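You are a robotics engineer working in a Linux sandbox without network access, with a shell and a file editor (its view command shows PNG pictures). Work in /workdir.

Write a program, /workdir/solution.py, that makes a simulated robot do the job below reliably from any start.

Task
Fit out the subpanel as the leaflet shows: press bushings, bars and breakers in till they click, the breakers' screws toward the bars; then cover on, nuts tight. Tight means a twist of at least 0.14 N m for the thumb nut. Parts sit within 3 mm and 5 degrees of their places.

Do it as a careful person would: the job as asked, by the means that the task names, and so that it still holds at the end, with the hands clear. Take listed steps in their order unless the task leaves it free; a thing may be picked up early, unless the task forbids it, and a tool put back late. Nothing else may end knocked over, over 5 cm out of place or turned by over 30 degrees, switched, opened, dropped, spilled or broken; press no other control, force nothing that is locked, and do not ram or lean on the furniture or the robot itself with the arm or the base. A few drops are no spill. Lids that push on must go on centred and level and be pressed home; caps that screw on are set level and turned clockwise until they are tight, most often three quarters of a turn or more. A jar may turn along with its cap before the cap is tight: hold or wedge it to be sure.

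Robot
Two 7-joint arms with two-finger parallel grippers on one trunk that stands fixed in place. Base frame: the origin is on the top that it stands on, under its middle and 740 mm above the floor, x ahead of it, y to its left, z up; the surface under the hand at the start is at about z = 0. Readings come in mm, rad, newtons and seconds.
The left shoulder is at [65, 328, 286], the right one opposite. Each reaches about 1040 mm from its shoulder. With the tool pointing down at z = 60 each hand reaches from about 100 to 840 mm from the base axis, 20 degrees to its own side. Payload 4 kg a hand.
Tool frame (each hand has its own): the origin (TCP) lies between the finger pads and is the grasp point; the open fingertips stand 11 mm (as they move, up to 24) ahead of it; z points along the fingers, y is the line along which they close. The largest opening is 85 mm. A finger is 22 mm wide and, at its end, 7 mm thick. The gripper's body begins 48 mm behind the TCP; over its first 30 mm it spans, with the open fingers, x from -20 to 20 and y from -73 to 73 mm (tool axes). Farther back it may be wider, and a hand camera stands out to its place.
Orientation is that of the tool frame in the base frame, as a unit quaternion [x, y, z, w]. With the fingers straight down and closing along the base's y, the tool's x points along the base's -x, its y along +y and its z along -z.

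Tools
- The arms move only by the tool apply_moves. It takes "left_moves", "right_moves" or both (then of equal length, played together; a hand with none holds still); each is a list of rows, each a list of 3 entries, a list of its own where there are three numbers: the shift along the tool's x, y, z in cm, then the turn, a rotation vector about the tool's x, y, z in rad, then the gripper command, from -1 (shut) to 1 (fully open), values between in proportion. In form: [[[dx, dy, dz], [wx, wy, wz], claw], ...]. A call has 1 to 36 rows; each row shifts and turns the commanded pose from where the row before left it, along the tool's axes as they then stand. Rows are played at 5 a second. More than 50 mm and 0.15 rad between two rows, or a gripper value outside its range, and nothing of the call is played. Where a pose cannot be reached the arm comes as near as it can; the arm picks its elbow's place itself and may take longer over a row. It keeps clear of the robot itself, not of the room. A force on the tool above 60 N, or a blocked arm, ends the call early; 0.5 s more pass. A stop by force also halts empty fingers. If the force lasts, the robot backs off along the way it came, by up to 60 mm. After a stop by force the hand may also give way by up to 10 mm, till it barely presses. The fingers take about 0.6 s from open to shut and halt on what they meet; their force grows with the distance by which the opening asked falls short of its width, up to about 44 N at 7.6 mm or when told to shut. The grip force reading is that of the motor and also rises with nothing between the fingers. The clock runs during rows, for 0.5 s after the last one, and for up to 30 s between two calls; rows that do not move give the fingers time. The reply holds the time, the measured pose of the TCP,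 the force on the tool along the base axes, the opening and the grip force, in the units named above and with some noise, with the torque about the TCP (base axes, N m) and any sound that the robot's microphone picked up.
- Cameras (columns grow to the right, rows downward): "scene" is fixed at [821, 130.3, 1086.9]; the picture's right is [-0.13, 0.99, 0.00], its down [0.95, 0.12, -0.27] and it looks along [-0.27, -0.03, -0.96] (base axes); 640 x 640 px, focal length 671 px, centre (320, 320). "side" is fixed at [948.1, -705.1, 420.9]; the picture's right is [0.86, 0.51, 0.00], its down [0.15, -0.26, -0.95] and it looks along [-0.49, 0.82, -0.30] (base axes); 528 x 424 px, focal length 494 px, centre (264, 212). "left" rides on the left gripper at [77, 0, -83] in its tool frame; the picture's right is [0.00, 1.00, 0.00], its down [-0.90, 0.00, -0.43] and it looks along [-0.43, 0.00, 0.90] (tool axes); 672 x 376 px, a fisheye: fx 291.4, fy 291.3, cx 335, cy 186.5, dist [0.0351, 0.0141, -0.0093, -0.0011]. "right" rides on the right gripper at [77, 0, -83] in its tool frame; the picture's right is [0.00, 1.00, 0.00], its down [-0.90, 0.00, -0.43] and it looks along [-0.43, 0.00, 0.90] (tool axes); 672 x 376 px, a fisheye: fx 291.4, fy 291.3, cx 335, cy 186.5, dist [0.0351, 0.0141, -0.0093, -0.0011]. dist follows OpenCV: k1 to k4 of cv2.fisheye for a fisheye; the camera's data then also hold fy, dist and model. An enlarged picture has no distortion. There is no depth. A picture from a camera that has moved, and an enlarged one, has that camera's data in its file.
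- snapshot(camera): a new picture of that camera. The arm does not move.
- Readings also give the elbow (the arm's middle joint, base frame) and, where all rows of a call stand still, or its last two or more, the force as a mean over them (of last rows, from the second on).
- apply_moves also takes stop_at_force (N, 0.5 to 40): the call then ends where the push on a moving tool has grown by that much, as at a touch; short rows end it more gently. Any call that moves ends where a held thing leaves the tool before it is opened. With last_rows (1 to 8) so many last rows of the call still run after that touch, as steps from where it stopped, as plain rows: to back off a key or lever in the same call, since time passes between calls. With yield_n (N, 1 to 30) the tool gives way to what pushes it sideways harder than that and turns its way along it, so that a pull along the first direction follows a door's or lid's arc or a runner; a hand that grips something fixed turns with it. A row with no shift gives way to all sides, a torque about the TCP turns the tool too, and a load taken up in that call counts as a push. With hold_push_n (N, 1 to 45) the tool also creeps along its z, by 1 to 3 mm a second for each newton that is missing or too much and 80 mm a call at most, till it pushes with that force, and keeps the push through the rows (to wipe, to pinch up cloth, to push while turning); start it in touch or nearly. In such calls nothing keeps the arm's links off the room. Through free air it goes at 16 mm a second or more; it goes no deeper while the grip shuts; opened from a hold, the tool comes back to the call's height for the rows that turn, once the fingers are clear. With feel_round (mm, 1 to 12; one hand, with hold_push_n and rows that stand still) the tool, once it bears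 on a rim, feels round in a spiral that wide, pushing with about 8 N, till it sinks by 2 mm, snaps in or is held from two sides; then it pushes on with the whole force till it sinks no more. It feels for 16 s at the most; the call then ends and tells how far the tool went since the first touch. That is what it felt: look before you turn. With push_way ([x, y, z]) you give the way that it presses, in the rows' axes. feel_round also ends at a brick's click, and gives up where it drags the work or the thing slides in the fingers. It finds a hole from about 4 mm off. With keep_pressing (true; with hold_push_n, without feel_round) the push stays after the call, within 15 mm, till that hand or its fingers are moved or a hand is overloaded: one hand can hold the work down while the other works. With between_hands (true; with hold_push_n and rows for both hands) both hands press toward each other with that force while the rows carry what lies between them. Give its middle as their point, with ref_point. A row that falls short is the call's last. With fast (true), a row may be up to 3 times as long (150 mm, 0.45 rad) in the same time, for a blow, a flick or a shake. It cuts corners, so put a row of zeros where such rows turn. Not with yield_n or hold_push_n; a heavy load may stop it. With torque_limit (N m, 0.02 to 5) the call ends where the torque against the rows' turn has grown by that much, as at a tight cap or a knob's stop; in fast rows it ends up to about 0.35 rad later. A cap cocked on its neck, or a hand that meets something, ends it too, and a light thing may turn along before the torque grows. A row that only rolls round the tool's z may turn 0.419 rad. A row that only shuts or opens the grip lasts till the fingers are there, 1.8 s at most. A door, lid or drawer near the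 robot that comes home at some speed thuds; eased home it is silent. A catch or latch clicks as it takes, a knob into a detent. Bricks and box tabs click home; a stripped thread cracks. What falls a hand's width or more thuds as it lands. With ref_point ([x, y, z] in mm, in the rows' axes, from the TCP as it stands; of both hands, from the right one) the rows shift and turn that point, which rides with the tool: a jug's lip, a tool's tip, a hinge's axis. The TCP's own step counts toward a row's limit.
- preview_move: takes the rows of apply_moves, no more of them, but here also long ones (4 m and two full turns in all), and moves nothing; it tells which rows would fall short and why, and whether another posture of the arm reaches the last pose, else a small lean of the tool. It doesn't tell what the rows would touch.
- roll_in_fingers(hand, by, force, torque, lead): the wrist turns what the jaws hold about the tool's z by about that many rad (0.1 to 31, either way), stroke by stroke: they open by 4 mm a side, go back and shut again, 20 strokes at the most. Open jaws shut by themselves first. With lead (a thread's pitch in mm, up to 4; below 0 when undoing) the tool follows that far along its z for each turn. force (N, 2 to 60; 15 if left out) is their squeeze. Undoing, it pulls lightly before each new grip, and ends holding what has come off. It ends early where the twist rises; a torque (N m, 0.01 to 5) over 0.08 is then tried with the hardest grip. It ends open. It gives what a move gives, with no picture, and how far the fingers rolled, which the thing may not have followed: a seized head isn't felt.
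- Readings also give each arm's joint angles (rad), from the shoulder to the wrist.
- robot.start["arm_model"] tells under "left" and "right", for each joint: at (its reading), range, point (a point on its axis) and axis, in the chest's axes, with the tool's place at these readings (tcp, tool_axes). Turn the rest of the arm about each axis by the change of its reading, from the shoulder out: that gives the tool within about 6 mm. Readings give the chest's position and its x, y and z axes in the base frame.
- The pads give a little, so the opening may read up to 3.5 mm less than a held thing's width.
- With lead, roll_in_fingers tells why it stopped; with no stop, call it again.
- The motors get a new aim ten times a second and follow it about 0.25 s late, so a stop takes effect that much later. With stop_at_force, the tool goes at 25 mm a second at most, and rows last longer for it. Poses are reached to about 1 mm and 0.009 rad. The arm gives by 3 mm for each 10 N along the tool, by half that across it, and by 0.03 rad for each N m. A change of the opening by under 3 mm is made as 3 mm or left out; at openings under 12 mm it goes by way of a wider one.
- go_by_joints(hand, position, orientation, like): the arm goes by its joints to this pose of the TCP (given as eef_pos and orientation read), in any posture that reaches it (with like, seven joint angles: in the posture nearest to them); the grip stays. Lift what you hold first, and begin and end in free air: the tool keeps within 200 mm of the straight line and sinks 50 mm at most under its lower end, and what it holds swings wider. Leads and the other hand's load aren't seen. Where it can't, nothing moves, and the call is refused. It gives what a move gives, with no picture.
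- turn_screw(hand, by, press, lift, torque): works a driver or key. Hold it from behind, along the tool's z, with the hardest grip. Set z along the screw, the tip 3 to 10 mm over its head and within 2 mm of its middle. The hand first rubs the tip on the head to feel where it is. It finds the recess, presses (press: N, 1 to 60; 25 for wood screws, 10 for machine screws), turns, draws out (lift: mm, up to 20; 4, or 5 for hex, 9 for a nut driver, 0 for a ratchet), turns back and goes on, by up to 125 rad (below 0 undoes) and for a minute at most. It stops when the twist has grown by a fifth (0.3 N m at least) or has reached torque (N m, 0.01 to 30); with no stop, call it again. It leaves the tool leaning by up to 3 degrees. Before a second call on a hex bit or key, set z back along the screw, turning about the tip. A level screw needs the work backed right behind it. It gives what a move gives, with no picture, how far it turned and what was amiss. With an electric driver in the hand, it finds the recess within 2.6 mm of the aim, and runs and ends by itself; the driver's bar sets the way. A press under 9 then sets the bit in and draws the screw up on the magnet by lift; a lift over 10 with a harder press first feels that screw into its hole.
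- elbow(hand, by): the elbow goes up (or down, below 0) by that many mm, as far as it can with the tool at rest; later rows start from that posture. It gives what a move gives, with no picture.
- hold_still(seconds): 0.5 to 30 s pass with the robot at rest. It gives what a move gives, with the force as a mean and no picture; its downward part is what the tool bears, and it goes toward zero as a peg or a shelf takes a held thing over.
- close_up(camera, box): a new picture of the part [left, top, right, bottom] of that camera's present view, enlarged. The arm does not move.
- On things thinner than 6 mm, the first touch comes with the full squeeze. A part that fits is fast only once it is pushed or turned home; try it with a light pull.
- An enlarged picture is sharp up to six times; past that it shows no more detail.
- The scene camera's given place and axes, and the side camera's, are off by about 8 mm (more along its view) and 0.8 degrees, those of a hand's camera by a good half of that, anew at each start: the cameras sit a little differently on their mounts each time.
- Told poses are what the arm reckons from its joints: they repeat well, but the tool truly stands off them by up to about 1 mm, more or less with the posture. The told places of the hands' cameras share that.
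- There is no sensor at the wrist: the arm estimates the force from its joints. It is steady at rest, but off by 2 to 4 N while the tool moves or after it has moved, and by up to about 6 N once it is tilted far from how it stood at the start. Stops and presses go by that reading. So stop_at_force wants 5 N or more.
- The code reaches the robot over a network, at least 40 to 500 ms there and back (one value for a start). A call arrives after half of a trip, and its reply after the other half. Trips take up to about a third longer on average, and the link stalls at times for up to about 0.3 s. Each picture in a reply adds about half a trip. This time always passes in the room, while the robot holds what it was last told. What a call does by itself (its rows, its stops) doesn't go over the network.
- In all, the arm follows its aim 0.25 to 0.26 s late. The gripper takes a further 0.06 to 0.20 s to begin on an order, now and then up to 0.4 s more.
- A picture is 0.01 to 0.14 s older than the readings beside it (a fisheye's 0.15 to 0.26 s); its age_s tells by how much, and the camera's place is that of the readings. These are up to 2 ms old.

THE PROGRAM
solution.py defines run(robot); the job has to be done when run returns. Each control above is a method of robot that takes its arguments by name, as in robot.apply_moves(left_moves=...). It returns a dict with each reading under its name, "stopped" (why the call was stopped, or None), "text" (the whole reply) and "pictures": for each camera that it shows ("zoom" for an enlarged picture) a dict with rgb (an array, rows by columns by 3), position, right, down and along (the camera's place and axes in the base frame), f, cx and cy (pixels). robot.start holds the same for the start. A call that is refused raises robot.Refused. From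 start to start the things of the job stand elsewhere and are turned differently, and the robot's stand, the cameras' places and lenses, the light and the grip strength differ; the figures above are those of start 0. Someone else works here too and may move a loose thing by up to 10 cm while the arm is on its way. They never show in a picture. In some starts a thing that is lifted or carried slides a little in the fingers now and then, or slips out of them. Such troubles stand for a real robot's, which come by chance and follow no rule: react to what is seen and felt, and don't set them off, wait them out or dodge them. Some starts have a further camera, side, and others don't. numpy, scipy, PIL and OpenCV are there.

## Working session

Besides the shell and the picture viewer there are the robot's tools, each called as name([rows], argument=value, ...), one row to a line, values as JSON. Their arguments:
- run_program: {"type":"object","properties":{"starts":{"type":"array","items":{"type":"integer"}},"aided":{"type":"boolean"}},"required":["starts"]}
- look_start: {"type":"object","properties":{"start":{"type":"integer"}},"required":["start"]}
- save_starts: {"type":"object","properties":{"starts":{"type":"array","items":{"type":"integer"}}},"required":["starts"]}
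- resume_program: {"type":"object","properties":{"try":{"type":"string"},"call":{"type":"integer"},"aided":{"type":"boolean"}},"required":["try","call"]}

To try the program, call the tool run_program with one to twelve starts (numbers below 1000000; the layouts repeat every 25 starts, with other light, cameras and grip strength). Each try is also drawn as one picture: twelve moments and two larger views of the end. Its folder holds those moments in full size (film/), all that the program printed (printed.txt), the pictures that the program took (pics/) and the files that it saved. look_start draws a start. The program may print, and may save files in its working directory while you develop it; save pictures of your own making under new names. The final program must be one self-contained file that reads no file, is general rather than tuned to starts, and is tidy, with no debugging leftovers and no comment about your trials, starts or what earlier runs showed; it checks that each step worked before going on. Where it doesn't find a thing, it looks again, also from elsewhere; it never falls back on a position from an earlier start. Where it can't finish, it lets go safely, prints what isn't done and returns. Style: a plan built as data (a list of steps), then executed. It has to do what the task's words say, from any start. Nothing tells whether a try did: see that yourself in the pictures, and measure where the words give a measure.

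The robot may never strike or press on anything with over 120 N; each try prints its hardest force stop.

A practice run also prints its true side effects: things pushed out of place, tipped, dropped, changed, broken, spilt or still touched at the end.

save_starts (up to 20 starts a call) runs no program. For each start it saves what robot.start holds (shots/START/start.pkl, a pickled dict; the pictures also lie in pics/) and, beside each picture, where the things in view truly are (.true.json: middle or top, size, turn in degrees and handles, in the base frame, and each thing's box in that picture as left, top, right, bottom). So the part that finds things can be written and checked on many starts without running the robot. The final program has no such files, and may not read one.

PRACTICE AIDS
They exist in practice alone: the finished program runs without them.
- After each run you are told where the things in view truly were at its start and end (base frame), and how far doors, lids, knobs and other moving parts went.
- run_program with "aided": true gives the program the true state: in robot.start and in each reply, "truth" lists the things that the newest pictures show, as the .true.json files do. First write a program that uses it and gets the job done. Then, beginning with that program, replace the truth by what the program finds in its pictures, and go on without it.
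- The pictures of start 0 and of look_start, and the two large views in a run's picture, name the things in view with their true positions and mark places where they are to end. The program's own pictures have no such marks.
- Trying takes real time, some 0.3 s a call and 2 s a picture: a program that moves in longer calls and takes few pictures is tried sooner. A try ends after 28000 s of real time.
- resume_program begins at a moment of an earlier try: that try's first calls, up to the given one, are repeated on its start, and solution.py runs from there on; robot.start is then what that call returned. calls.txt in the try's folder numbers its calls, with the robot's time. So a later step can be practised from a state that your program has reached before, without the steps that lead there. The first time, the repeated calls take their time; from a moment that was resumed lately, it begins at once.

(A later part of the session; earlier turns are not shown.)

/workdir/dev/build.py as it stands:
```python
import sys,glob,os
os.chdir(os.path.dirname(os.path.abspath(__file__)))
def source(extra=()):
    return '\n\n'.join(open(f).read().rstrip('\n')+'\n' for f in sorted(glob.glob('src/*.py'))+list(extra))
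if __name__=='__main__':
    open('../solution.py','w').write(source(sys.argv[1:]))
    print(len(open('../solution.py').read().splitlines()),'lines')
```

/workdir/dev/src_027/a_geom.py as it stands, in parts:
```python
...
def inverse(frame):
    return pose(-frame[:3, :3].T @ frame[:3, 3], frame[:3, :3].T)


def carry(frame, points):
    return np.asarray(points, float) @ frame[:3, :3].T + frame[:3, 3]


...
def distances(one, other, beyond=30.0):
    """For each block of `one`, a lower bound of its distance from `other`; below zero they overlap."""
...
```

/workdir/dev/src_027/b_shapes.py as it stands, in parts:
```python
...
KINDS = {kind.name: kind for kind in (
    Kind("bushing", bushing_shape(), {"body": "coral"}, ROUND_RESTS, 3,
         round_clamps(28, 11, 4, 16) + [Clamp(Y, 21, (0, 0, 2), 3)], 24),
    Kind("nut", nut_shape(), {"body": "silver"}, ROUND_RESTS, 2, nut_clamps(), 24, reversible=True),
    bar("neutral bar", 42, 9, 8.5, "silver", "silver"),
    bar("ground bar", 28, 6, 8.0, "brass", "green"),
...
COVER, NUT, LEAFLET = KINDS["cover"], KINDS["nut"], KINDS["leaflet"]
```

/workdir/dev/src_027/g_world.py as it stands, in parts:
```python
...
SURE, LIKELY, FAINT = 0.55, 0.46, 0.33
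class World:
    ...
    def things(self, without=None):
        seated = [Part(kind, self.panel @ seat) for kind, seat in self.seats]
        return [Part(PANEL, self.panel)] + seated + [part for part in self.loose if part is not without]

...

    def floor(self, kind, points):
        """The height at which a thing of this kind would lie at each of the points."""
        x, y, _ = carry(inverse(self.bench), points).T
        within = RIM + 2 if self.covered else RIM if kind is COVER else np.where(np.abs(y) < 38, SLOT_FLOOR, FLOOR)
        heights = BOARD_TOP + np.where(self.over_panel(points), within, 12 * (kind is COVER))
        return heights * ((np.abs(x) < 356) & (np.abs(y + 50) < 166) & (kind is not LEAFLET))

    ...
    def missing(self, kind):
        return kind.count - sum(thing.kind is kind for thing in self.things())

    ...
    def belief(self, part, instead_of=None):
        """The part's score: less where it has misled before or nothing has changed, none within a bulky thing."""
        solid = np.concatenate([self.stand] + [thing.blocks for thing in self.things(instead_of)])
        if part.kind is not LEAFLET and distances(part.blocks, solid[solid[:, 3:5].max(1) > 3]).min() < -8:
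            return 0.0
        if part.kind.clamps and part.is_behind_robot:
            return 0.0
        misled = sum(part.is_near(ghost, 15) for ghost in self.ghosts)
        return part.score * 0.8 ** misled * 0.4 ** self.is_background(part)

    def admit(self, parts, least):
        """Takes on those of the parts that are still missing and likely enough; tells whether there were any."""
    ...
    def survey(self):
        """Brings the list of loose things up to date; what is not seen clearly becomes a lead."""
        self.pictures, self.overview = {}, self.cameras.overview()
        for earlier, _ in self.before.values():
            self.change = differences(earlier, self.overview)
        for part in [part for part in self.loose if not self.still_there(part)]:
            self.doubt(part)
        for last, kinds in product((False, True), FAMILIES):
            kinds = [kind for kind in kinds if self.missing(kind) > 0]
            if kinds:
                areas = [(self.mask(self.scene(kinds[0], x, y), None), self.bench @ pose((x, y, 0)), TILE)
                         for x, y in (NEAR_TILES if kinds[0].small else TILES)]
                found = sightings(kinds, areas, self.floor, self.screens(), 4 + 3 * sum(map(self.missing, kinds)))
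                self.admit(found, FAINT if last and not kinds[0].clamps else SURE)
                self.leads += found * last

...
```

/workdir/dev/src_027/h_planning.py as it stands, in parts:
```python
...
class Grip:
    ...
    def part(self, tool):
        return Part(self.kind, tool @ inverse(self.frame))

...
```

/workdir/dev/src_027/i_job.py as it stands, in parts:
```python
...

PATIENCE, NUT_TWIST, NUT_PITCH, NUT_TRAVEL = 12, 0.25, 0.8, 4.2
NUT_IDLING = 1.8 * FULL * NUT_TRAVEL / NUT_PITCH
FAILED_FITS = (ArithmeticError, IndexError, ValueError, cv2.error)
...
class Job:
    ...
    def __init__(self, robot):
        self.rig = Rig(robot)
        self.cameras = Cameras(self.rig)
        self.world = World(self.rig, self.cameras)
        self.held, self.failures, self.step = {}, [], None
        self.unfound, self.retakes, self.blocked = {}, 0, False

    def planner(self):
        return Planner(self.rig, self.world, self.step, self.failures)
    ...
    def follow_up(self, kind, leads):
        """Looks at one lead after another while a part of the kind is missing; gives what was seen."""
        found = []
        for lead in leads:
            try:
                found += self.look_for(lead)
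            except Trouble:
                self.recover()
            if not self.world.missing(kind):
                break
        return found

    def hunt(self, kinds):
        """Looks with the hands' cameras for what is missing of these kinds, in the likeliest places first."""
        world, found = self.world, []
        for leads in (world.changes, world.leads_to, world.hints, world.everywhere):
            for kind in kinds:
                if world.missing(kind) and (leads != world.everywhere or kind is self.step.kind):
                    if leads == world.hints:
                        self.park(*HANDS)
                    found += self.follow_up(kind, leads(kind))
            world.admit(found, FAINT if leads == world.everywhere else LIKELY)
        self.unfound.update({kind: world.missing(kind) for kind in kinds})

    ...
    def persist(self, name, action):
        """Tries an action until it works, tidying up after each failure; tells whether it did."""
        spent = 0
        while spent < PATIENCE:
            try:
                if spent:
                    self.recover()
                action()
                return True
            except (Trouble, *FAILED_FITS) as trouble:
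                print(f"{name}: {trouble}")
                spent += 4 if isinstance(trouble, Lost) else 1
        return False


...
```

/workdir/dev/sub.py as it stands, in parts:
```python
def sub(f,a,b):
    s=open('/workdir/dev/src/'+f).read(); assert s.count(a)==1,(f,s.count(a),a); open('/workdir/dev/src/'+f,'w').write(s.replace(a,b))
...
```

```bash
cd /workdir/dev; cat off.py t90.py t95.py; cat src/d_arms.py | sed -n 90,250p
```

```text
"""Rebuilds a Job from the pictures of a run without rec.pkl."""
from lib import *
import lib
np.set_printoptions(precision=1)
def pic(run,n):
    f=glob.glob(f'../runs/{run}/pics/{n:03d}_*.png')[0]; d=json.load(open(f[:-3]+'json')); d['rgb']=np.array(Image.open(f).convert('RGB')); return d
def numbers(run): return sorted({int(os.path.basename(f).split('_')[0]) for f in glob.glob(f'../runs/{run}/pics/*.png')})[1:]
class R:
    class Refused(Exception): pass
    def __init__(s,i): s.start=start(i)
def parked(j,hand):
    b,arm=SIDE[hand]*65*DEG,j.rig.arms[hand]
    return fingers_down(np.r_[arm.shoulder[:2],HIGH]+turn(Z*b)@X*430,b)
def put(j,hand,tool,w=85):
    r=j.rig.reading=dict(j.rig.reading); r[f'{hand}_eef_pos']=tool[:3,3]; r[f'{hand}_orientation']=Rotation.from_matrix(tool[:3,:3]).as_quat(); r[f'{hand}_grip_width']=w
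    q=j.rig.arms[hand].posture(tool)
    if q is not None: r[f'{hand}_joint angles']=q
    j.rig.aims[hand]=tool
def is_scene(j,p): return np.linalg.norm(np.array(p['position'])-j.cameras.lenses['scene']['position'])<1
def view(j,run,n,hand=None):
    p=pic(run,n)
    for h in HANDS: put(j,h,parked(j,h))
    cam='scene' if is_scene(j,p) else hand
    if cam!='scene': put(j,hand,told_frame(p)@inverse(j.cameras.seats[hand]))
    return View(cam,p,j.cameras.mounts,[(hand_shape(85,h!=cam),j.rig.tool(h),2.) for h in HANDS])
def job(run,i):
    j=Job(R(i)); N=numbers(run); f=f'../runs/{run}/cal.pkl'
    if not os.path.exists(f):
        rough=find_panel(view(j,run,N[0])); v=view(j,run,N[1]); told,seen=v.told,sight_panel(v,rough)[1]; out=[]
        for h,ns in zip(HANDS,(N[2:8],N[8:14])):
            S,P=[],[]
            for a,b in zip(ns[::2],ns[1::2]):
                v=view(j,run,a,h); S.append((v.told,sight_panel(v,rough)[1])); v=view(j,run,b,h); s,fr=sight_pads(v,j.rig.tool(h))
                if s>.6: P.append((v.told,fr,j.rig.tool(h)))
            out.append(j.cameras.align(h,S,P))
        mean=np.mean(out,0); panel=pose(mean[:3,3],turn(Z*heading(mean[:3,0])))
        j.cameras.mounts['scene']=inverse(told)@panel@inverse(seen)@told; pickle.dump((dict(j.cameras.mounts),panel),open(f,'wb'))
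    m,panel=pickle.load(open(f,'rb')); j.cameras.mounts.update(m); j.world.panel,j.world.bench=panel,raised(panel,BOARD_TOP); j.run=run
    for h in HANDS: put(j,h,parked(j,h))
    return j
def survey(j,n):
    """Survey with the overview n and the scene tiles nearest to it."""
    W,run=j.world,j.run; tiles=[]
    for k in sorted(numbers(run),key=lambda k:abs(k-n-4)):
        f=glob.glob(f'../runs/{run}/pics/{k:03d}_*.json')[0]; d=json.load(open(f))
        if 'zoom' in f and is_scene(j,d) and abs(k-n)<60: tiles.append((k,d))
    def look(cam,pts):
        def off(t):
            fr=told_frame(t[1])@j.cameras.mounts['scene']; l=carry(inverse(fr),pts.mean(0)); u=np.array([t[1]['cx'],t[1]['cy']])+t[1]['f']*l[:2]/l[2]
            return round(np.linalg.norm(u-np.array(Image.open(f'../runs/{run}/pics/{t[0]:03d}_zoom.png').size)/2)/80)
        return view(j,run,min(tiles,key=off)[0])
    j.cameras.look=look; j.cameras.overview=lambda:view(j,run,n); W.survey()
def show(j,p):
    f=inverse(j.world.bench)@p.frame
    return '%s %s up%s yaw%.0f s%.2f'%(p.kind.name[:6],p.middle.round(),(10*f[2,:3]).round().astype(int),heading(f[:3,0])/DEG,p.score)
def save(parts,f): pickle.dump([(p.kind.name,p.frame,p.score) for p in parts],open(f,'wb'))
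def load(f): return [Part(KINDS[k],fr,s) for k,fr,s in pickle.load(open(f,'rb'))]
from off import *
run,i,n=sys.argv[1],int(sys.argv[2]),int(sys.argv[3])
j=job(run,i); print(j.world.panel[:3,3]); t=time.time(); survey(j,n); W=j.world
print('\n'.join(show(j,p) for p in W.loose)); print('missing',[k.name for k in KINDS.values() if W.missing(k)>0],time.time()-t)
for k in KINDS.values():
    if W.missing(k)>0: print(k.name,[show(j,p) for p in ranked([p for p in W.leads if p.kind is k])[:6]])
save(W.loose,f'w{i}.pkl')
from off import *
run='027_start116'; j=job(run,116); W=j.world; K=KINDS['15 A breaker']
W.loose=[p for p in load('w116.pkl') if p.kind.name in('cover','tray','nut','leaflet')]; W.seats=[(s.kind,s.seat) for s in PLAN[:11]]; W.lifted={K}
mid=np.array([421,107,58.]); ims=[]; out={}
for n in map(int,sys.argv[2:]):
    best=None
    for h in HANDS[:1]:
        v=view(j,run,n,h); W.mask(v,K); t=time.time()
        f=tumbled([K],[(v,mid)],W.floor,W.screens(),10)
        print(n,h,np.array(pic(run,n)['position']),'%.0fs'%(time.time()-t),[show(j,p)[7:]+' b%.2f'%W.belief(p) for p in f[:3]],flush=True)
        out[n]=[(p.frame,p.score) for p in f[:10]]
        ims.append(cv2.resize(draw(v,[(K.shape,f[0].frame,'%d %.2f'%(n,f[0].score))],gam=.5),(450,450)))
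grid(ims,4,sys.argv[1]); pickle.dump(out,open(sys.argv[1]+'.pkl','wb'))
    count = int(max(distance / step, angle / ROW_RAD)) + 1
    rotation = turn_of(inverse(start) @ goal)
    return [pose(start[:3, 3] + share * (goal - start)[:3, 3], start[:3, :3] @ turn(share * rotation))
            for share in np.arange(1, count + 1) / count]


def arc(start, goal, centre, height, bulge, long_way):
    """Up to a height, round the centre and down again; halfway it bulges upward and inward."""
    ends = [raised(frame, max(height, frame[2, 3])) for frame in (start, goal)]
    swing, twist = swing_and_twist(*ends)
    twist -= long_way * 2 * np.pi * np.sign(twist)
    a, b = (np.r_[np.linalg.norm(end[:2, 3] - centre[:2]), heading(end[:3, 3] - centre), end[2, 3]] for end in ends)
    length = np.linalg.norm(np.abs(b - a) * [1, max(a[0], b[0]), 1] + 4 * bulge * np.array([0.5, 0, 1]))
    count = int(max(length / ROW_MM, np.hypot(np.linalg.norm(swing), twist) / ROW_RAD)) + 1
    frames = line(start, ends[0]) if ends[0][2, 3] > start[2, 3] else []
    for share in np.arange(1, count + 1) / count:
        radius, angle, z = a + share * (b - a) + 4 * share * (1 - share) * bulge * np.array([-0.5, 0, 1])
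        frames.append(pose((centre[0] + radius * np.cos(angle), centre[1] + radius * np.sin(angle), z),
                           turn(share * swing) @ start[:3, :3] @ turn(share * twist * Z)))
    return frames + (line(ends[1], goal) if ends[1][2, 3] > goal[2, 3] else [])


class Trouble(Exception):
    """A step did not go as it should; it may work when tried afresh."""


class Rig:
    """The robot's calls, in frames and millimetres.  `aims` are the frames that the tools were last sent to."""

    def __init__(self, robot):
        self.robot, self.reading = robot, robot.start
        self.arms = {hand: Arm(robot.start, hand) for hand in HANDS}
        self.asked, self.clicks = {hand: 85.0 for hand in HANDS}, 0
        self.aims = {hand: self.tool(hand) for hand in HANDS}

    def call(self, name, **arguments):
        try:
            reply = getattr(self.robot, name)(**arguments)
        except self.robot.Refused as refusal:
            raise Trouble(f"{name} was refused: {refusal}") from None
        self.clicks += "snap" in reply["text"].partition("heard")[2]
        if "left_eef_pos" in reply:
            self.reading = reply
            if name != "elbow" and "hand" in arguments:
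                self.aims[arguments["hand"]] = self.tool(arguments["hand"])
        return reply

    def tool(self, hand):
        axes = Rotation.from_quat(self.reading[f"{hand}_orientation"]).as_matrix()
        return pose(self.reading[f"{hand}_eef_pos"], axes)

    def joints(self, hand):
        return np.array(self.reading[f"{hand}_joint angles"])

    def width(self, hand):
        return self.reading[f"{hand}_grip_width"]

    def force(self, hand):
        return np.array(self.reading[f"{hand}_contact_force"])

    def blocks(self, hand):
        points = self.arms[hand].links(self.joints(hand))
        links = [np.r_[point, [LINK_RADIUS] * 3, np.eye(3).ravel()] for point in points]
        return np.r_[hand_shape(round(self.width(hand))).blocks(self.tool(hand)), links]

    def play(self, hand, frames, opening=None, **options):
        """Moves the tool through the frames; gives the last reply."""
        if opening is not None:
            self.asked[hand] = float(np.clip(opening, 0, 85))
        before, rows = self.aims[hand], []
        for frame in frames:
            step = inverse(before) @ frame
            rows.append([list(step[:3, 3] / 10), list(turn_of(step)), self.asked[hand] / 42.5 - 1])
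            before = frame
        for first in range(0, len(rows), 36):
            reply = self.call("apply_moves", **{f"{hand}_moves": rows[first:first + 36]}, **options)
            if reply["stopped"]:
                break
        self.aims[hand] = self.tool(hand) if reply["stopped"] else before
        return reply

    def go(self, hand, goal, opening=None, step=ROW_MM, **options):
        return self.play(hand, line(self.aims[hand], goal, step), opening, **options)

    def grip(self, hand, opening):
        return self.play(hand, [self.aims[hand]], opening)

    def push(self, hand, force, **options):
        """Presses straight down; the arm gives, so its aim then lies deeper than the tool."""
        aim = self.aims[hand]
        reply = self.play(hand, [aim] * 4, hold_push_n=force, push_way=list(-aim[2, :3]), **options)
        self.aims[hand] = shifted(self.tool(hand), -Z * max(0.0, self.force(hand)[2]) / STIFFNESS)
        return reply

    def by_joints(self, hand, goal, like):
        return self.call("go_by_joints", hand=hand, position=list(goal[:3, 3]), like=list(like),
                         orientation=list(Rotation.from_matrix(goal[:3, :3]).as_quat()))

    def route(self, hand, goal, body, obstacles):
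        """The cheapest free way to the goal, as stretches between which the elbow is raised."""
        arm, start = self.arms[hand], self.aims[hand]
        at_ends = distances(np.r_[body(start), body(goal)], obstacles).min() - 2
        ways = [arc(start, goal, arm.shoulder, *options)
                for options in product((0, 190, 260, 350), (0, 90), (False, True))]
        for margin, frames in product((25, 14, 7), sorted(ways, key=len)):
            angles, stretches = self.joints(hand), [[]]
            checked = (frame for ends in zip([start] + frames, frames) for frame in line(*ends, margin))
            if any(distances(body(frame), obstacles).min() < min(margin, at_ends) for frame in checked):
                continue
            for before, frame in zip([start] + frames, frames):
                after = arm.follow(angles, frame)
                if (after is None or arm.slack(after) < 0.04 or abs(after[2] * np.sin(after[1])) > 0.5
                        or arm.room(after, obstacles) < 0):
                    angles = arm.follow(angles, before, True, 14)
                    after = None if angles is None else arm.follow(angles, frame)
                    stretches.append([])
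                if after is None or arm.slack(after) < 0.03 or arm.room(after, obstacles) < 0:
                    break
                angles = after
                stretches[-1].append(frame)
            else:
                return stretches
        return None

    def travel(self, hand, goal, body, obstacles, opening=None):
        """Takes a free way to the goal; failing that, the arm changes its posture high above the bench."""
        stretches = self.route(hand, goal, body, obstacles)
        if stretches is None:
            start, high = (raised(frame, HIGH + 30) for frame in (self.tool(hand), goal))
            like = self.arms[hand].posture(high)
            if like is None:
                raise Trouble(f"the {hand} hand has no free way")
            self.sure(self.go(hand, start))
            self.sure(self.by_joints(hand, high, like))
            stretches = self.route(hand, goal, body, obstacles)
            if stretches is None:
                raise Trouble(f"the {hand} hand has no free way down")
        for number, frames in enumerate(stretches):
            if number:
                self.call("elbow", hand=hand, by=300)
            if frames:
                self.sure(self.play(hand, frames, opening))
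        self.settle(hand, goal, 2.0)

    def settle(self, hand, goal, within=0.5):
        """Lets the tool come to rest at the goal, and corrects what it still stands off."""
        for attempt in range(4):
            distance, angle = gap(self.tool(hand), goal)
            if max(distance, 80 * angle) < within * (1 + attempt / 3):
                return
            if attempt:
                self.aims[hand] = self.tool(hand)
            self.sure(self.go(hand, goal))
        if gap(self.tool(hand), goal)[0] > within + 2:
            self.aims[hand] = self.tool(hand)
            raise Trouble(f"the {hand} hand does not reach its aim")

    @staticmethod
    def sure(reply):
        if reply["stopped"]:
            raise Trouble(reply["stopped"])
```

```bash
cd /workdir/dev; cat src/b_shapes.py | sed -n 95,295p
```

```text
def nut_shape():
    shape = Shape().drum(0, 0, 10.2, 0, 11)
    for z, way in ((11, Z), (0, -Z)):
        shape.outline(circle(0, 0, 3.7, z, 10), way).paint("body", (-10, -10, z), (10, 10, z), way)
    return painted_round(shape, 10.3, 0, 11).done()


def stud_shape():
    """The stud from its post up to its chamfered tip; z counts from the cover's top."""
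    return Shape(0.7).loft([circle(0, 0, *level) for level in ((2.5, -2), (2.5, 8.7), (1.5, 10.4))]).done()


def cover_shape():
    shape = Shape(4.0).outline(rectangle(-125, 125, -100, 100, 2)).outline(rectangle(-102.2, 102.2, -22.8, 22.8, 2))
    for side, (x, y) in zip((1, -1), STUDS):
        shape.block(-125, 125, *sorted((side * 22.8, side * 100)), 0, 2, edges=False)
        shape.block(*sorted((side * 102.2, side * 125)), -22.8, 22.8, 0, 2, edges=False)
        shape.block(-29, 29, side * 56 - 6, side * 56 + 6, 2, 20, above=1.2).outline(circle(x, y, 3.3, 2, 8))
        shape.paint("body", (-125, side * 70, 2), (125, side * 100, 2), Z)
    return shape.done()


def leaflet_shape():
    shape = Shape(8.0).block(-210, 210, 0, 316, -3, 0, edges=False).outline(rectangle(-210, 210, 0, 316, 0))
    for side, label in ((1, "right"), (-1, "left")):
        shape.paint("body", (side * 200, 0, 0), (side * 206, 160, 0), Z)
        shape.paint(label, (side * 216, 0, 0), (side * 232, 160, 0), Z)
    return shape.paint("front", (-300, -12, 0), (300, -8, 0), Z).done()


def tray_shape():
    ring = np.concatenate([np.array([[60, 55, 0], [55, 60, 0]]) @ turn(Z * k * np.pi / 2).T for k in range(4)])
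    shape = Shape(4.0).loft([0.93 * ring, ring + Z * 26])
    return shape.paint("body", (-90, -90, 26), (90, 90, 26), Z).done()


def bench_shape():
    """The table, the board, and the cleats on it that hold the panel and carry the cover."""
    shape = Shape(200.0).block(-900, 900, -400, 900, -60, -BOARD_TOP).block(-360, 360, -220, 120, -BOARD_TOP, 0)
    for span in CLEATS:
        shape.block(*span, 0, 12)
    return shape.done()


def bench_edges():
    """The board's sides, the table's front and the cleats."""
    spans = [(-360, 360, y, y + 0.1) for y in (-220, 120)] + [(x, x + 0.1, -220, 120) for x in (-360, 360)]
    boxes = [(*span, -BOARD_TOP, 0) for span in spans + [(-700, 700, -500, -262)]] + [(*span, 0, 12) for span in CLEATS]
    return [Shape(1e3).block(*box).done() for box in boxes]


def fingertip(opening):
    """How far the fingertips stand ahead of the TCP."""
    return np.sqrt(57.5 ** 2 - (opening / 2 - 5.7) ** 2) - 33


def pads_shape():
    """The edges of the wide open finger pads that the hand's own camera sees; their corners are rounded."""
    shape, tip = Shape(1.5), fingertip(85)
    for side in (1, -1):
        face, seam, back = side * np.array([42.7, 44.1, 49.3])
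        shape.block(-9, 9, *sorted((face + 2 * side, face + 3 * side)), tip - 20, tip - 10, edges=False)
        for ends in (((11, seam, -36), (11, seam, -5)), ((11, back, -20), (11, back, -5)),
                     ((-11, face, -30), (-11, face, -5)), ((-6, face, 0), (6, face, 0)),
                     ((9.5, face, -1.5), (9.5, back, -1.5)), ((11, seam, -37.5), (11, back, -37.5))):
            shape.edge(*(np.array(ends) + Z * tip), X, X)
    return shape.done()


@lru_cache(None)
def hand_shape(opening, with_wrist=True):
    shape, tip, face = Shape(), fingertip(opening), opening / 2
    finger = [(11, face, face + 7.5, tip - 38, tip), (11, face + 7.5, face + 13, tip - 42, tip - 4),
              (19.5, 0.4 * face + 4, face + 17, tip - 62, tip - 37), (13.5, face + 6, face + 23, tip - 50, tip - 41),
              (13.5, face + 6, face + 31, tip - 62, tip - 45), (20, 0, 73, -100, min(tip - 62, -48))]
    for side, (x, y0, y1, z0, z1) in product((1, -1), finger):
        shape.block(-x, x, *sorted((side * y0, side * y1)), z0, z1, edges=False)
    shape.block(-20, 20, -30, 30, -80, -48, edges=False)
    if with_wrist:
        for box in ((-60, 46, -46, 46, -130, -72), (62, 105, -20, 20, -118, -76),
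                    (-48, 95, -52, 52, -190, -130), (-50, 50, -50, 50, -350, -190)):
            shape.block(*box, edges=False)
    return shape.done()


@dataclass(eq=False)
class Clamp:
    """Two faces that the fingers can take, the point between them, and how far the tips may pass that point."""
    axis: np.ndarray
    width: float
    centre: tuple
    depth: float
    seats: bool = False
    cost: float = 0.0


def breaker_clamps(half):
    clamps = [Clamp(Y, 44, (x, 0, 51), 6, True) for x in (0, 2.5)]
    for x in (half - 10, 10 - half):
        clamps += [Clamp(Y, 72, (x, 0, 22), 10), Clamp(Z, 58, (x, -12, 29), 8)]
        clamps += [Clamp(Z, 44, (x, y, 22), 8) for y in (-35, 35)]
    return clamps + [Clamp(X, 2 * half, (0, y, 29), 10) for y in (-22, 0, 22)]


def round_clamps(width, middle, depth, height):
    clamps = [Clamp(axis, width, (0, 0, middle), depth, True) for axis in (X, Y)]
    return clamps + [Clamp(Z, height, (0, 0, height / 2), depth)]


def nut_clamps():
    return round_clamps(20.4, 7, 2.5, 11) + [Clamp(axis, 20.4, (0, 0, z), 2.5) for axis in (X, Y) for z in (3.3, 7.7)]


def bar_clamps(half):
    clamps = [Clamp(Y, 12.2, (x, 0, 15), 4, True) for x in (0, -8, 8)]
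    clamps += [Clamp(X, 2 * half, (0, 0, z), 4, cost=abs(z - 7) / 8) for z in (-7, -2, 7, 12, 16) if half < 38]
    clamps += [Clamp(X, 2 * half - 4.8, (0, 0, z), 4, cost=z / 7) for z in (21.5, 26, 30)]
    for x in (half - 9, 0, 9 - half):
        clamps += [Clamp(Z, 21, (x, 0, 10.5), 4), Clamp(Y, 14, (x, 0, 5), 4)]
    return clamps + [Clamp(Y, 12.2, (x, 0, 15), 4) for x in (half - 12, 12 - half)]


@dataclass(eq=False)
class Kind:
    """A sort of thing.

    rests: the ways it comes to lie, the upright one first, each with the turn after which it repeats.
    turns: how many turns about its z leave it the same.  leans: whether it often lies tilted on something.
    reversible: whether it looks the same upside down.  twins: the moves after which it looks much the same.
    """
    name: str
    shape: Shape
    colours: dict
    rests: list
    count: int = 1
    clamps: list = field(default_factory=list)
    turns: int = 1
    leans: bool = False
    reversible: bool = False
    twins: list = field(default_factory=list)

    @property
    def small(self):
        return self.shape.radius < 80

    @property
    def round(self):
        return self.turns > 2

    @property
    def slender(self):
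        length, *across = self.shape.high - self.shape.low
        return length > 2 * max(across)

    @cached_property
    def symmetries(self):
        return [spin(Z * FULL * k / self.turns) for k in range(self.turns)]

    @cached_property
    def flip(self):
        return pose(2 * self.shape.middle, turn(X * np.pi))

    @cached_property
    def aliases(self):
        """The turns that leave it the same and bring other sides to the fingers."""
        return self.symmetries[:max(1, self.turns // 2)]


def breaker(name, shape, body, toggle, count):
    rests = [(UPRIGHT, FULL), (turn(Y * np.pi / 2), FULL), (turn(-Y * np.pi / 2), FULL)]
    return Kind(name, shape, {"body": body, "mark": toggle, "metal": "brass"}, rests, count,
                breaker_clamps(shape.high[0]), leans=True, twins=[spin(Z * np.pi)])


def bar(name, half, screws, pitch, body, base):
    rests = [(UPRIGHT, np.pi), (turn(X * 94 * DEG), FULL)]
    return Kind(name, bar_shape(half, screws, pitch), {"body": body, "mark": base}, rests, 1, bar_clamps(half), 2,
                leans=True, twins=[pose(X * pitch), pose(-X * pitch)])


UPRIGHT, FULL = np.eye(3), 2 * np.pi
ROUND_RESTS = [(UPRIGHT, 0.01), (turn(X * np.pi), 0.01)] + [(turn(way * np.pi / 2), FULL) for way in (X, Y, -X, -Y)]
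BENCH, BENCH_EDGES, PADS, SINGLE = bench_shape(), bench_edges(), pads_shape(), breaker_shape(1)
ROW, STUD = row_shape(), stud_shape()
PANEL = Kind("panel", panel_shape(), {"mark": "coral"}, [(UPRIGHT, FULL)])
KINDS = {kind.name: kind for kind in (
    Kind("bushing", bushing_shape(), {"body": "coral"}, ROUND_RESTS, 3,
         round_clamps(28, 11, 4, 16) + [Clamp(Y, 21, (0, 0, 2), 3)], 24),
    Kind("nut", nut_shape(), {"body": "silver"}, ROUND_RESTS, 2, nut_clamps(), 24, reversible=True),
    bar("neutral bar", 42, 9, 8.5, "silver", "silver"),
    bar("ground bar", 28, 6, 8.0, "brass", "green"),
    breaker("60 A breaker", breaker_shape(2), "black", "orange", 1),
    breaker("30 A breaker", SINGLE, "white", "green", 1),
    breaker("20 A breaker", SINGLE, "grey", "red", 2),
    breaker("15 A breaker", SINGLE, "black", "blue", 3),
    Kind("cover", cover_shape(), {"body": "grey"}, [(UPRIGHT, np.pi)], 1,
         [Clamp(Y, 12, (0, y, 11), 7.5, True) for y in (-56, 56)], 2, True),
    Kind("leaflet", leaflet_shape(), {"body": "white", "left": "dull", "right": "dull", "front": "dull"},
         [(turn(-Z * 0.3) @ turn(X * 57 * DEG), 0.6)]),
    Kind("tray", tray_shape(), {"body": "red"}, [(UPRIGHT, np.pi / 2)]))}
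COVER, NUT, LEAFLET = KINDS["cover"], KINDS["nut"], KINDS["leaflet"]
```

```bash
cd /workdir/dev; cat src/c_vision.py; cat t96.py
```

```text
# ---------------------------------------------------------------- fitting shapes to pictures

WINDOW = 45.0


def told_frame(picture):
    return pose(picture["position"], turn(turn_of(np.c_[picture["right"], picture["down"], picture["along"]])))


class View:
    """One pinhole picture.  `mounts` holds the correction of each camera's told place."""

    def __init__(self, camera, picture, mounts, screens=()):
        self.camera, self.mounts, self.screens = camera, mounts, list(screens)
        self.told = told_frame(picture)
        self.focal, self.centre = float(picture["f"]), np.array([picture["cx"], picture["cy"]], float) - 0.5
        self.rgb = picture["rgb"]
        self.size = np.array(self.rgb.shape[1::-1])
        self.tones = cv2.GaussianBlur(np.log(self.rgb.astype(np.float32) + 40), (0, 0), 0.8)
        self.brightness = np.log(np.percentile(self.rgb[::4, ::4].mean(2), 70) + 10)
        self.unexplained = np.ones(self.rgb.shape[:2], np.uint8)

    @property
    def frame(self):
        return self.told @ self.mounts[self.camera]

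    def project(self, points):
        local = carry(inverse(self.frame), points)
        depth = np.maximum(local[..., 2], 1.0)
        return self.centre + self.focal * local[..., :2] / depth[..., None], depth

    def point_at(self, pixel, height):
        eye, ray = self.frame[:3, 3], self.frame[:3, :3] @ np.r_[pixel - self.centre, self.focal]
        return eye + ray * (height - eye[2]) / ray[2]

    def pass_over(self, things):
        """Keeps searches from being drawn to the edges of these things."""
        self.unexplained[:] = 1
        for shape, frame, _ in things:
            pixels, depth = self.project(carry(frame, shape.corners))
            if depth.min() > 20:
                hull = cv2.convexHull(np.round(pixels).astype(np.int32))
                cv2.fillConvexPoly(self.unexplained, hull, 0)
                cv2.polylines(self.unexplained, [hull], True, 0, int(4 * self.focal / depth.mean()) + 1)

    def shows(self, points, others=(), border=4):
        pixels, _ = self.project(points)
        seen = ((pixels > border) & (pixels < self.size - 1 - border)).all(1)
        eye = self.frame[:3, 3]
        for shape, frame, margin in self.screens + list(others):
            index = np.flatnonzero(seen)
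            seen[index] = ~shape.hides(frame, eye, points[index], margin)
        return seen


def sample(image, pixels):
    grid = pixels.reshape(len(pixels), -1, 2).astype(np.float32)
    values = cv2.remap(image, grid, None, cv2.INTER_LINEAR, borderMode=cv2.BORDER_REPLICATE)
    return values.reshape(pixels.shape[:-1] + image.shape[2:])


def differences(earlier, later):
    """By how much two pictures of a fixed camera differ beyond noise, a slight shift and soft shadows."""
    tones = later.tones - cv2.GaussianBlur(later.tones - earlier.tones, (0, 0), 5)
    excess = np.maximum(tones - cv2.dilate(earlier.tones, None), cv2.erode(earlier.tones, None) - tones).max(2)
    return cv2.dilate(np.maximum(excess - 0.04, 0), np.ones((5, 5)))


def visible_edges(view, shape, frame, others=()):
    """Indices of the edge samples that the view can show."""
    index = shape.edges_seen_from(carry(inverse(frame), view.frame[:3, 3]))
    return index[view.shows(carry(frame, shape.points[index]), others)]


def match_edges(view, shape, frame, index, reach):
    """Looks across each sample for the picture's edge, `reach` mm at most to either side.

    Gives the points, the direction in which each is measured, its offset in mm and its strength.
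    """
    points = carry(frame, shape.points[index])
    pixels, depth = view.project(points)
    along = unit(view.project(points + 0.1 * shape.tangents[index] @ frame[:3, :3].T)[0] - pixels)
    across = along[:, ::-1] * [-1, 1]
    scale = view.focal / np.median(depth)
    span = max(reach * scale, 1.5)
    steps = np.arange(-int(span) - 3, int(span) + 4)
    width = max(1.0, 0.7 * scale) * np.array([-1, 0, 1])
    grid = (pixels[:, None, None] + steps[:, None, None] * across[:, None, None]
            + width[:, None] * along[:, None, None])
    profile = sample(view.tones, grid).mean(2)
    slope = np.linalg.norm(profile[:, 2:] - profile[:, :-2], axis=2)
    before, middle, after = slope[:, :-2], slope[:, 1:-1], slope[:, 2:]
    offsets = steps[2:-2] + np.clip((after - before) / (4 * middle - 2 * after - 2 * before + 1e-6), -0.5, 0.5)
    strength = np.where((middle >= before) & (middle > after), middle ** 2 / (middle ** 2 + 0.08 ** 2), 0)
    best = np.arange(len(index)), (strength * np.exp(-2 * (offsets / span) ** 2)).argmax(1)
    local = np.c_[across, -(across * (pixels - view.centre)).sum(1) / view.focal]
    return points, local @ view.frame[:3, :3].T, offsets[best] * depth / view.focal, strength[best]


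def weights(offsets, strength, reach):
    return strength / (1 + (offsets / (0.4 * reach)) ** 2) ** 2


def nudged(frame, pivot, step):
    return pose(pivot + step[:3]) @ spin(step[3:]) @ pose(-pivot) @ frame


def fit(shape, frame, view, reaches, spread, others=(), expected=None, axes=np.eye(3)):
    """Moves the shape onto the picture's edges.

    `spread` tells how far it may stray from the expected frame, in three shifts and three turns along `axes`.
    """
    expected = frame if expected is None else expected
    basis = np.kron(np.eye(2), axes)
    prior = basis @ np.diag(1 / np.square(spread)) @ basis.T
    for count, reach in enumerate(reaches):
        if count % 3 == 0:
            index = visible_edges(view, shape, frame, others)
        pivot = carry(frame, shape.middle)
        normal = prior.copy()
        swing = cv2.Rodrigues(expected[:3, :3] @ frame[:3, :3].T)[0].ravel()
        pull = prior @ np.r_[carry(expected, shape.middle) - pivot, swing]
        if len(index) > 3:
            points, ways, offsets, strength = match_edges(view, shape, frame, index, reach)
            rates = np.c_[ways, np.cross(points - pivot, ways)]
            weighted = rates * weights(offsets, strength, reach)[:, None] / (0.4 + 0.3 * reach) ** 2
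            normal += weighted.T @ rates
            pull += weighted.T @ offsets
        frame = nudged(frame, pivot, np.linalg.solve(normal, pull))
    return frame


def agreement(shape, frame, view, others=(), reach=1.5):
    """The share of the visible edge samples that lie on edges of the picture, and their number.

    Samples on the silhouette count double.
    """
    index = visible_edges(view, shape, frame, others)
    if len(index) <= 3:
        return 0.0, 0
    _, _, offsets, strength = match_edges(view, shape, frame, index, reach)
    sight = carry(inverse(frame), view.frame[:3, 3]) - shape.points[index]
    weight = 1 + ((shape.left[index] * sight).sum(1) * (shape.right[index] * sight).sum(1) < 0)
    return weight @ (strength * np.exp(-(1.5 * offsets / reach) ** 2)) / (weight.sum() + 4), len(index)


def edge_maps(view, plane, half, cell):
    """How much each cell of a square in the plane looks like an edge, for twelve directions."""
    steps = np.arange(-half, half + 1) * cell
    grid = np.stack([*np.meshgrid(steps, steps), np.zeros((len(steps), len(steps)))], -1)
    pixels, depth = view.project(carry(plane, grid))
    blurred = cv2.GaussianBlur(view.tones, (0, 0), max(0.3, 0.4 * cell * view.focal / depth[half, half]))
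    flat = sample(blurred, pixels)
    dx, dy = cv2.Sobel(flat, -1, 1, 0, scale=0.25), cv2.Sobel(flat, -1, 0, 1, scale=0.25)
    xx, yy, xy = (dx * dx).sum(2), (dy * dy).sum(2), (dx * dy).sum(2)
    total = xx + yy + 1e-9
    inside = ((pixels > 1) & (pixels < view.size - 2)).all(2)
    strength = total / (total + 0.12 ** 2) * inside * sample(view.unexplained, pixels)
    maps = [strength * ((xx * s * s + yy * c * c - 2 * xy * s * c) / total) ** 5
            for s, c in zip(np.sin(np.arange(12) * np.pi / 12), np.cos(np.arange(12) * np.pi / 12))]
    return [(50 * (each + cv2.dilate(each, np.ones((3, 3))))).astype(np.uint16) for each in maps]


def search(view, shape, guesses, plane, reach, cell, count):
    """Slides each guessed frame over the plane, `reach` mm each way; gives the frames that match best."""
    eye, half, margin = carry(inverse(plane), view.frame[:3, 3]), int(reach / cell), int(1.5 * shape.radius / cell) + 3
    maps, side, peaks = edge_maps(view, plane, half + margin, cell), 2 * half + 1, []
    window = np.ones((2 * min(6, int(0.2 * shape.radius / cell) + 1) + 1,) * 2)

    def flattened(points):
        return (eye + (points - eye) * (eye[2] / (eye[2] - points[:, 2:])))[:, :2] / cell

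    for guess in guesses:
        index, local = shape.edges_seen_from(carry(inverse(guess), view.frame[:3, 3])), inverse(plane) @ guess
        index = index[::len(index) // 130 + 1]
        spots = flattened(carry(local, shape.points[index]))
        ways = flattened(carry(local, shape.points[index] + shape.tangents[index])) - spots
        bins = np.round(np.arctan2(ways[:, 1], ways[:, 0]) * 12 / np.pi).astype(int) % 12
        score = np.zeros((side, side), np.uint16)
        for (x, y), way in zip(np.clip(np.round(spots).astype(int) + margin, 0, 2 * margin).tolist(), bins):
            score += maps[way][y:y + side, x:x + side]
        rows, columns = np.nonzero((score == cv2.dilate(score, window)) & (score > 5 * len(index)))
        for k in np.argsort(score[rows, columns])[:-count - 1:-1]:
            shift = plane[:3, :2] @ [columns[k] - half, rows[k] - half] * cell
            peaks.append((score[rows[k], columns[k]] / 100 / (len(index) + 8), shift, guess))
    best = []
    for score, shift, guess in sorted(peaks, key=lambda peak: -peak[0])[:40 * count]:
        rivals = [other for _, moved, other in best if np.linalg.norm(moved - shift) < 0.4 * shape.radius]
        if len(best) < count and len(rivals) < 4 and all(gap(guess, other)[1] > 0.4 for other in rivals):
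            best.append((score, shift, guess))
    return [(score, shifted(guess, shift)) for score, shift, guess in best]


@lru_cache(8)
def aspects(shape, is_round, distance):
    """How the shape's edges look from every side: the turn that shows that side, and the samples as complex numbers."""
    count = 16 if is_round else 340
    heights = np.cos((np.arange(count) + 0.5) * np.pi / count) if is_round else (np.arange(count) + 0.5) * 2 / count - 1
    found = []
    for number, height in enumerate(heights):
        way = turn(Z * 2.4 * number) @ [np.sqrt(1 - height ** 2), 0, height]
        axes, index = turn(swing_between(way, Z)), shape.edges_seen_from(shape.middle + distance * way)
        index = index[::len(index) // 80 + 1]
        ends = [(shape.points[index] + step * shape.tangents[index] - shape.middle) @ axes.T for step in (0, 1)]
        spots, ahead = (each[:, :2] @ [1, 1j] / (1 - each[:, 2] / distance) for each in ends)
        found.append((axes, spots, ahead - spots))
    return found


def search_all_ways(view, shape, is_round, centre):
    """Tries every orientation within WINDOW of the centre; gives scores and frames."""
    eye, cell, margin = view.frame[:3, 3], shape.radius / 16, 21
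    half, rolls = int(WINDOW / cell) + 2, np.exp(2j * np.pi * np.arange(32) / 32)[:, None]
    plane = pose(centre, turn(swing_between(Z, unit(eye - centre))))
    maps, side, peaks = np.array(edge_maps(view, plane, half + margin, cell), np.uint8), 2 * half + 1, []
    if maps.max(0)[margin // 2:-margin // 2, margin // 2:-margin // 2].sum() < 4000:
        return []
    patches = np.lib.stride_tricks.sliding_window_view(maps, (side, side), (1, 2))
    for axes, spots, ways in aspects(shape, is_round, round(np.linalg.norm(eye - centre) / 50) * 50):
        x, y = (np.clip(np.round(each / cell).astype(int) + margin, 0, 2 * margin)
                for each in ((spots * rolls).real, (spots * rolls).imag))
        scores = patches[np.round(np.angle(ways * rolls) * 12 / np.pi).astype(int) % 12, y, x].sum(1, dtype=np.uint16)
        best = scores.reshape(len(rolls), -1).max(1)
        for roll in np.argsort(best)[-8 if is_round else -2:]:
            row, column = np.unravel_index(scores[roll].argmax(), (side, side))
            place = carry(plane, np.array([column - half, row - half, 0]) * cell)
            rolled = plane[:3, :3] @ turn(Z * np.angle(rolls[roll, 0]))
            facing = turn(swing_between(plane[:3, 2], unit(eye - place))) @ rolled
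            peaks.append((best[roll] / 100 / (len(spots) + 8), pose(place, facing @ axes) @ pose(-shape.middle)))
    return sorted(peaks, key=lambda peak: -peak[0])[:60]


def turned_about(shape, rest, place, step, span=2 * np.pi):
    """Frames that have the shape's middle over the place and its foot on it, turned step by step."""
    height = -((shape.corners - shape.middle) @ rest[2]).min()
    return [pose(place + Z * height, turn(Z * yaw) @ rest) @ pose(-shape.middle)
            for yaw in np.arange(0, span - 1e-6, step)]


def nearer_and_farther(view, shape, frame, offsets):
    sight = unit(carry(frame, shape.middle) - view.frame[:3, 3])
    return [shifted(frame, sight * offset) for offset in offsets]


def best_fit(shape, starts, view, reaches, spread, others=(), within=1.5, **options):
    """The best agreement and its frame, of the fits from several starts."""
    frames = [fit(shape, start, view, reaches, spread, others, **options) for start in starts]
    scores = [agreement(shape, frame, view, others, within)[0] for frame in frames]
    return max(scores), frames[np.argmax(scores)]


def sight_panel(view, rough):
    """The panel's frame as an uncalibrated picture shows it."""
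    guesses = [frame for yaw in (-3, -1.5, 0, 1.5, 3)
               for frame in nearer_and_farther(view, PANEL.shape, rough @ spin(Z * yaw * DEG), range(-16, 17, 4))]
    frame = search(view, PANEL.shape, guesses, shifted(rough, Z * 20), 45, 1.5, 1)[0][1]
    for offsets in ((-6, -3, 0, 3, 6), (-3, 0, 3)):
        score, frame = best_fit(PANEL.shape, nearer_and_farther(view, PANEL.shape, frame, offsets), view,
                                (6, 5, 4, 3, 3, 2, 2, 1.5, 1), (30, 30, 30, 0.02, 0.02, 0.1))
    return score, frame


def sight_pads(view, tool):
    """The tool's frame as an uncalibrated picture shows its open fingers."""
    view.screens = []
    guesses = nearer_and_farther(view, PADS, tool, np.arange(-12, 13, 2))
    plane = pose(carry(tool, PADS.middle), view.frame[:3, :3] @ FINGERS_DOWN)
    starts = [frame for _, frame in search(view, PADS, guesses, plane, 14, 0.7, 2)]
    return best_fit(PADS, starts, view, (2, 2, 1.5, 1, 1, 0.7, 0.7), (8, 8, 8, 0.01, 0.01, 0.01))


def patch_tones(view, shape, frame, others=()):
    """Label, redness, blueness and brightness of each marked point that the view shows."""
    points, normals = carry(frame, shape.patches[:, :3]), shape.patches[:, 3:] @ frame[:3, :3].T
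    eye = view.frame[:3, 3]
    seen = ((unit(eye - points) * normals).sum(1) > 0.25) & view.shows(points, [(shape, frame, 0.0), *others])
    if not seen.any():
        return shape.labels[seen], np.zeros((0, 3))
    red, green, blue = np.log(np.exp(sample(view.tones, view.project(points[seen])[0])) - 30).T
    return shape.labels[seen], np.c_[red - green, blue - green, (red + green + blue) / 3 - view.brightness]
from off import *
import lib
run='027_start116'; j=job(run,116); W=j.world; K=KINDS['15 A breaker']
W.loose=[p for p in load('w116.pkl') if p.kind.name in('cover','tray','nut','leaflet')]; W.seats=[(s.kind,s.seat) for s in PLAN[:11]]; W.lifted={K}
mid=np.array([421,107,58.]); ims=[]
def hand_of(n):
    s=[]
    for h in HANDS:
        v=view(j,run,n,h); s.append(agreement(PANEL.shape,W.panel,v,W.screens()[1:])[0])
    return HANDS[int(np.argmax(s))],np.round(s,2)
for n in map(int,sys.argv[2:]):
    h,s=hand_of(n); v=view(j,run,n,h); t=time.time()
    peaks=search_all_ways(v,K.shape,False,mid); out=[]
    lib.WINDOW=12
    peaks=search_all_ways(v,K.shape,False,mid)
    for sc,fr in peaks:
        fr=fit(K.shape,fr,v,np.multiply((.14,.1,.07,.05,.04,.03),K.shape.radius),(10,10,8,.2,.2,.2),W.screens())
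        out.append(judged([K],fr,v,W.screens())[0])
    f=ranked([p for p in out if np.linalg.norm(p.middle-mid)<8] or out)
    print(n,h,s,[show(j,p)[7:]+' b%.2f e%.2f'%(W.belief(p),agreement(K.shape,p.frame,v,W.screens())[0]) for p in f[:2]],flush=True)
    ims.append(cv2.resize(draw(v,[(K.shape,f[0].frame,'%d %.2f'%(n,f[0].score))],gam=.5),(450,450))); save(f[:1],f'best{n}.pkl')
grid(ims,4,sys.argv[1])
```

```bash
cd /workdir/dev; cat sub.py; cat > e1.py <<'EOF'
from sub import *
f='src/i_job.py'
sub(f,'PATIENCE, NUT_TWIST, NUT_PITCH, NUT_TRAVEL = 12, 0.25, 0.8, 4.2\n','PATIENCE, STEP_SECONDS = 12, 1500\nNUT_TWIST, NUT_PITCH, NUT_TRAVEL = 0.25, 0.8, 4.2\n')
sub(f,'''        self.unfound, self.retakes, self.blocked = {}, 0, False

''','''        self.unfound, self.retakes, self.blocked, self.deadline = {}, 0, False, np.inf

    @property
    def in_time(self):
        return self.rig.reading["time_s"] < self.deadline

''')
sub(f,'''            if not self.world.missing(kind):
                break
''','''            if not (self.world.missing(kind) and self.in_time):
                break
''')
sub(f,'''                if world.missing(kind) and (leads != world.everywhere or kind is self.step.kind):''','''                if world.missing(kind) and self.in_time and (leads != world.everywhere or kind is self.step.kind):''')
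sub(f,'''        """Tries an action until it works, tidying up after each failure; tells whether it did."""
        spent = 0
        while spent < PATIENCE:''','''        """Tries an action until it works, tidying up after each failure; tells whether it did."""
        spent, self.deadline = 0, self.rig.reading["time_s"] + STEP_SECONDS
        while spent < PATIENCE and self.in_time:''')
f='src/g_world.py'
sub(f,'''    def floor(self, kind, points):
        """The height at which a thing of this kind would lie at each of the points."""
        x, y, _ = carry(inverse(self.bench), points).T
''','''    def over_board(self, points):
        x, y, _ = carry(inverse(self.bench), points).T
        return (np.abs(x) < 356) & (np.abs(y + 50) < 166)

    def floor(self, kind, points):
        """The height at which a thing of this kind would lie at each of the points."""
        _, y, _ = carry(inverse(self.bench), points).T
''')
sub(f,'''        return heights * ((np.abs(x) < 356) & (np.abs(y + 50) < 166) & (kind is not LEAFLET))''','''        return heights * (self.over_board(points) & (kind is not LEAFLET))''')
sub(f,'''        solid = np.concatenate([self.stand] + [thing.blocks for thing in self.things(instead_of)])
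        if part.kind is not LEAFLET and distances(part.blocks, solid[solid[:, 3:5].max(1) > 3]).min() < -8:
''','''        if part.kind is LEAFLET:
            return part.score * (not self.over_board(part.middle))
        solid = np.concatenate([self.stand] + [thing.blocks for thing in self.things(instead_of)])
        if distances(part.blocks, solid[solid[:, 3:5].max(1) > 3]).min() < -8:
''')
sub(f,'''                self.admit(found, FAINT if last and not kinds[0].clamps else SURE)''','''                self.admit(found, {TRAY: FAINT, LEAFLET: FAINT / 2}.get(kinds[0], SURE) if last else SURE)''')
sub('src/b_shapes.py','''COVER, NUT, LEAFLET = KINDS["cover"], KINDS["nut"], KINDS["leaflet"]''','''COVER, NUT, LEAFLET, TRAY = (KINDS[name] for name in ("cover", "nut", "leaflet", "tray"))''')
EOF
python e1.py; python build.py; export OMP_NUM_THREADS=1; ls ../runs/027_start117/pics | head -24; (python t90.py 027_start117 117 16 > o117.txt 2>&1 &  python t90.py 027_start116 116 16 > o116.txt 2>&1; wait); cat o117.txt o116.txt
```

```text
def sub(f,a,b):
    s=open('/workdir/dev/src/'+f).read(); assert s.count(a)==1,(f,s.count(a),a); open('/workdir/dev/src/'+f,'w').write(s.replace(a,b))
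def between(f,a,b,new):
    s=open('/workdir/dev/src/'+f).read(); assert s.count(a)==1,(f,s.count(a),a); i=s.index(a); j=s.index(b,i) if b else len(s); open('/workdir/dev/src/'+f,'w').write(s[:i]+new+s[j:])
2577 lines
000_left.json
000_left.png
000_right.json
000_right.png
000_scene.json
000_scene.png
000_side.json
000_side.png
008_scene.json
008_scene.png
009_zoom.json
009_zoom.png
013_zoom.json
013_zoom.png
014_zoom.json
014_zoom.png
017_zoom.json
017_zoom.png
018_zoom.json
018_zoom.png
020_zoom.json
020_zoom.png
022_zoom.json
022_zoom.png
[414.7  11.1  14.4]
Traceback (most recent call last):
  File "/workdir/dev/t90.py", line 3, in <module>
    j=job(run,i); print(j.world.panel[:3,3]); t=time.time(); survey(j,n); W=j.world
                                                             ~~~~~~^^^^^
  File "/workdir/dev/off.py", line 52, in survey
    j.cameras.look=look; j.cameras.overview=lambda:view(j,run,n); W.survey()
                                                                  ~~~~~~~~^^
  File "/workdir/dev/src/g_world.py", line 135, in survey
    self.pictures, self.overview = {}, self.cameras.overview()
                                       ~~~~~~~~~~~~~~~~~~~~~^^
  File "/workdir/dev/off.py", line 52, in <lambda>
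    j.cameras.look=look; j.cameras.overview=lambda:view(j,run,n); W.survey()
                                                   ~~~~^^^^^^^^^
  File "/workdir/dev/off.py", line 21, in view
    p=pic(run,n)
  File "/workdir/dev/off.py", line 6, in pic
    f=glob.glob(f'../runs/{run}/pics/{n:03d}_*.png')[0]; d=json.load(open(f[:-3]+'json')); d['rgb']=np.array(Image.open(f).convert('RGB')); return d
      ~~~~~~~~~~~~~~~~~~~~~~~~~~~~~~~~~~~~~~~~~~~~~~^^^
IndexError: list index out of range
[413.3   9.7  13.9]
Traceback (most recent call last):
  File "/workdir/dev/t90.py", line 3, in <module>
    j=job(run,i); print(j.world.panel[:3,3]); t=time.time(); survey(j,n); W=j.world
                                                             ~~~~~~^^^^^
  File "/workdir/dev/off.py", line 52, in survey
    j.cameras.look=look; j.cameras.overview=lambda:view(j,run,n); W.survey()
                                                                  ~~~~~~~~^^
  File "/workdir/dev/src/g_world.py", line 135, in survey
    self.pictures, self.overview = {}, self.cameras.overview()
                                       ~~~~~~~~~~~~~~~~~~~~~^^
  File "/workdir/dev/off.py", line 52, in <lambda>
    j.cameras.look=look; j.cameras.overview=lambda:view(j,run,n); W.survey()
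                                                   ~~~~^^^^^^^^^
  File "/workdir/dev/off.py", line 21, in view
    p=pic(run,n)
  File "/workdir/dev/off.py", line 6, in pic
    f=glob.glob(f'../runs/{run}/pics/{n:03d}_*.png')[0]; d=json.load(open(f[:-3]+'json')); d['rgb']=np.array(Image.open(f).convert('RGB')); return d
      ~~~~~~~~~~~~~~~~~~~~~~~~~~~~~~~~~~~~~~~~~~~~~~^^^
IndexError: list index out of rangeTraceback (most recent call last):
  File "/workdir/dev/e1.py", line 3, in <module>
    sub(f,'PATIENCE, NUT_TWIST, NUT_PITCH, NUT_TRAVEL = 12, 0.25, 0.8, 4.2\n','PATIENCE, STEP_SECONDS = 12, 1500\nNUT_TWIST, NUT_PITCH, NUT_TRAVEL = 0.25, 0.8, 4.2\n')
    ~~~^^^^^^^^^^^^^^^^^^^^^^^^^^^^^^^^^^^^^^^^^^^^^^^^^^^^^^^^^^^^^^^^^^^^^^^^^^^^^^^^^^^^^^^^^^^^^^^^^^^^^^^^^^^^^^^^^^^^^^^^^^^^^^^^^^^^^^^^^^^^^^^^^^^^^^^^^^^^^^^^
  File "/workdir/dev/sub.py", line 2, in sub
    s=open('/workdir/dev/src/'+f).read(); assert s.count(a)==1,(f,s.count(a),a); open('/workdir/dev/src/'+f,'w').write(s.replace(a,b))
      ~~~~^^^^^^^^^^^^^^^^^^^^^^^
FileNotFoundError: [Errno 2] No such file or directory: '/workdir/dev/src/src/i_job.py'
```

```bash
cd /workdir/dev; sed -i "s#'src/#'#" e1.py; python e1.py && python build.py; export OMP_NUM_THREADS=1; for i in 116 117; do ls ../runs/027_start$i/pics | grep scene.png | head -4 | tr '\n' ' '; done
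```

```text
2588 lines
000_scene.png 009_scene.png 043_scene.png 071_scene.png 000_scene.png 008_scene.png 043_scene.png 151_scene.png 
```

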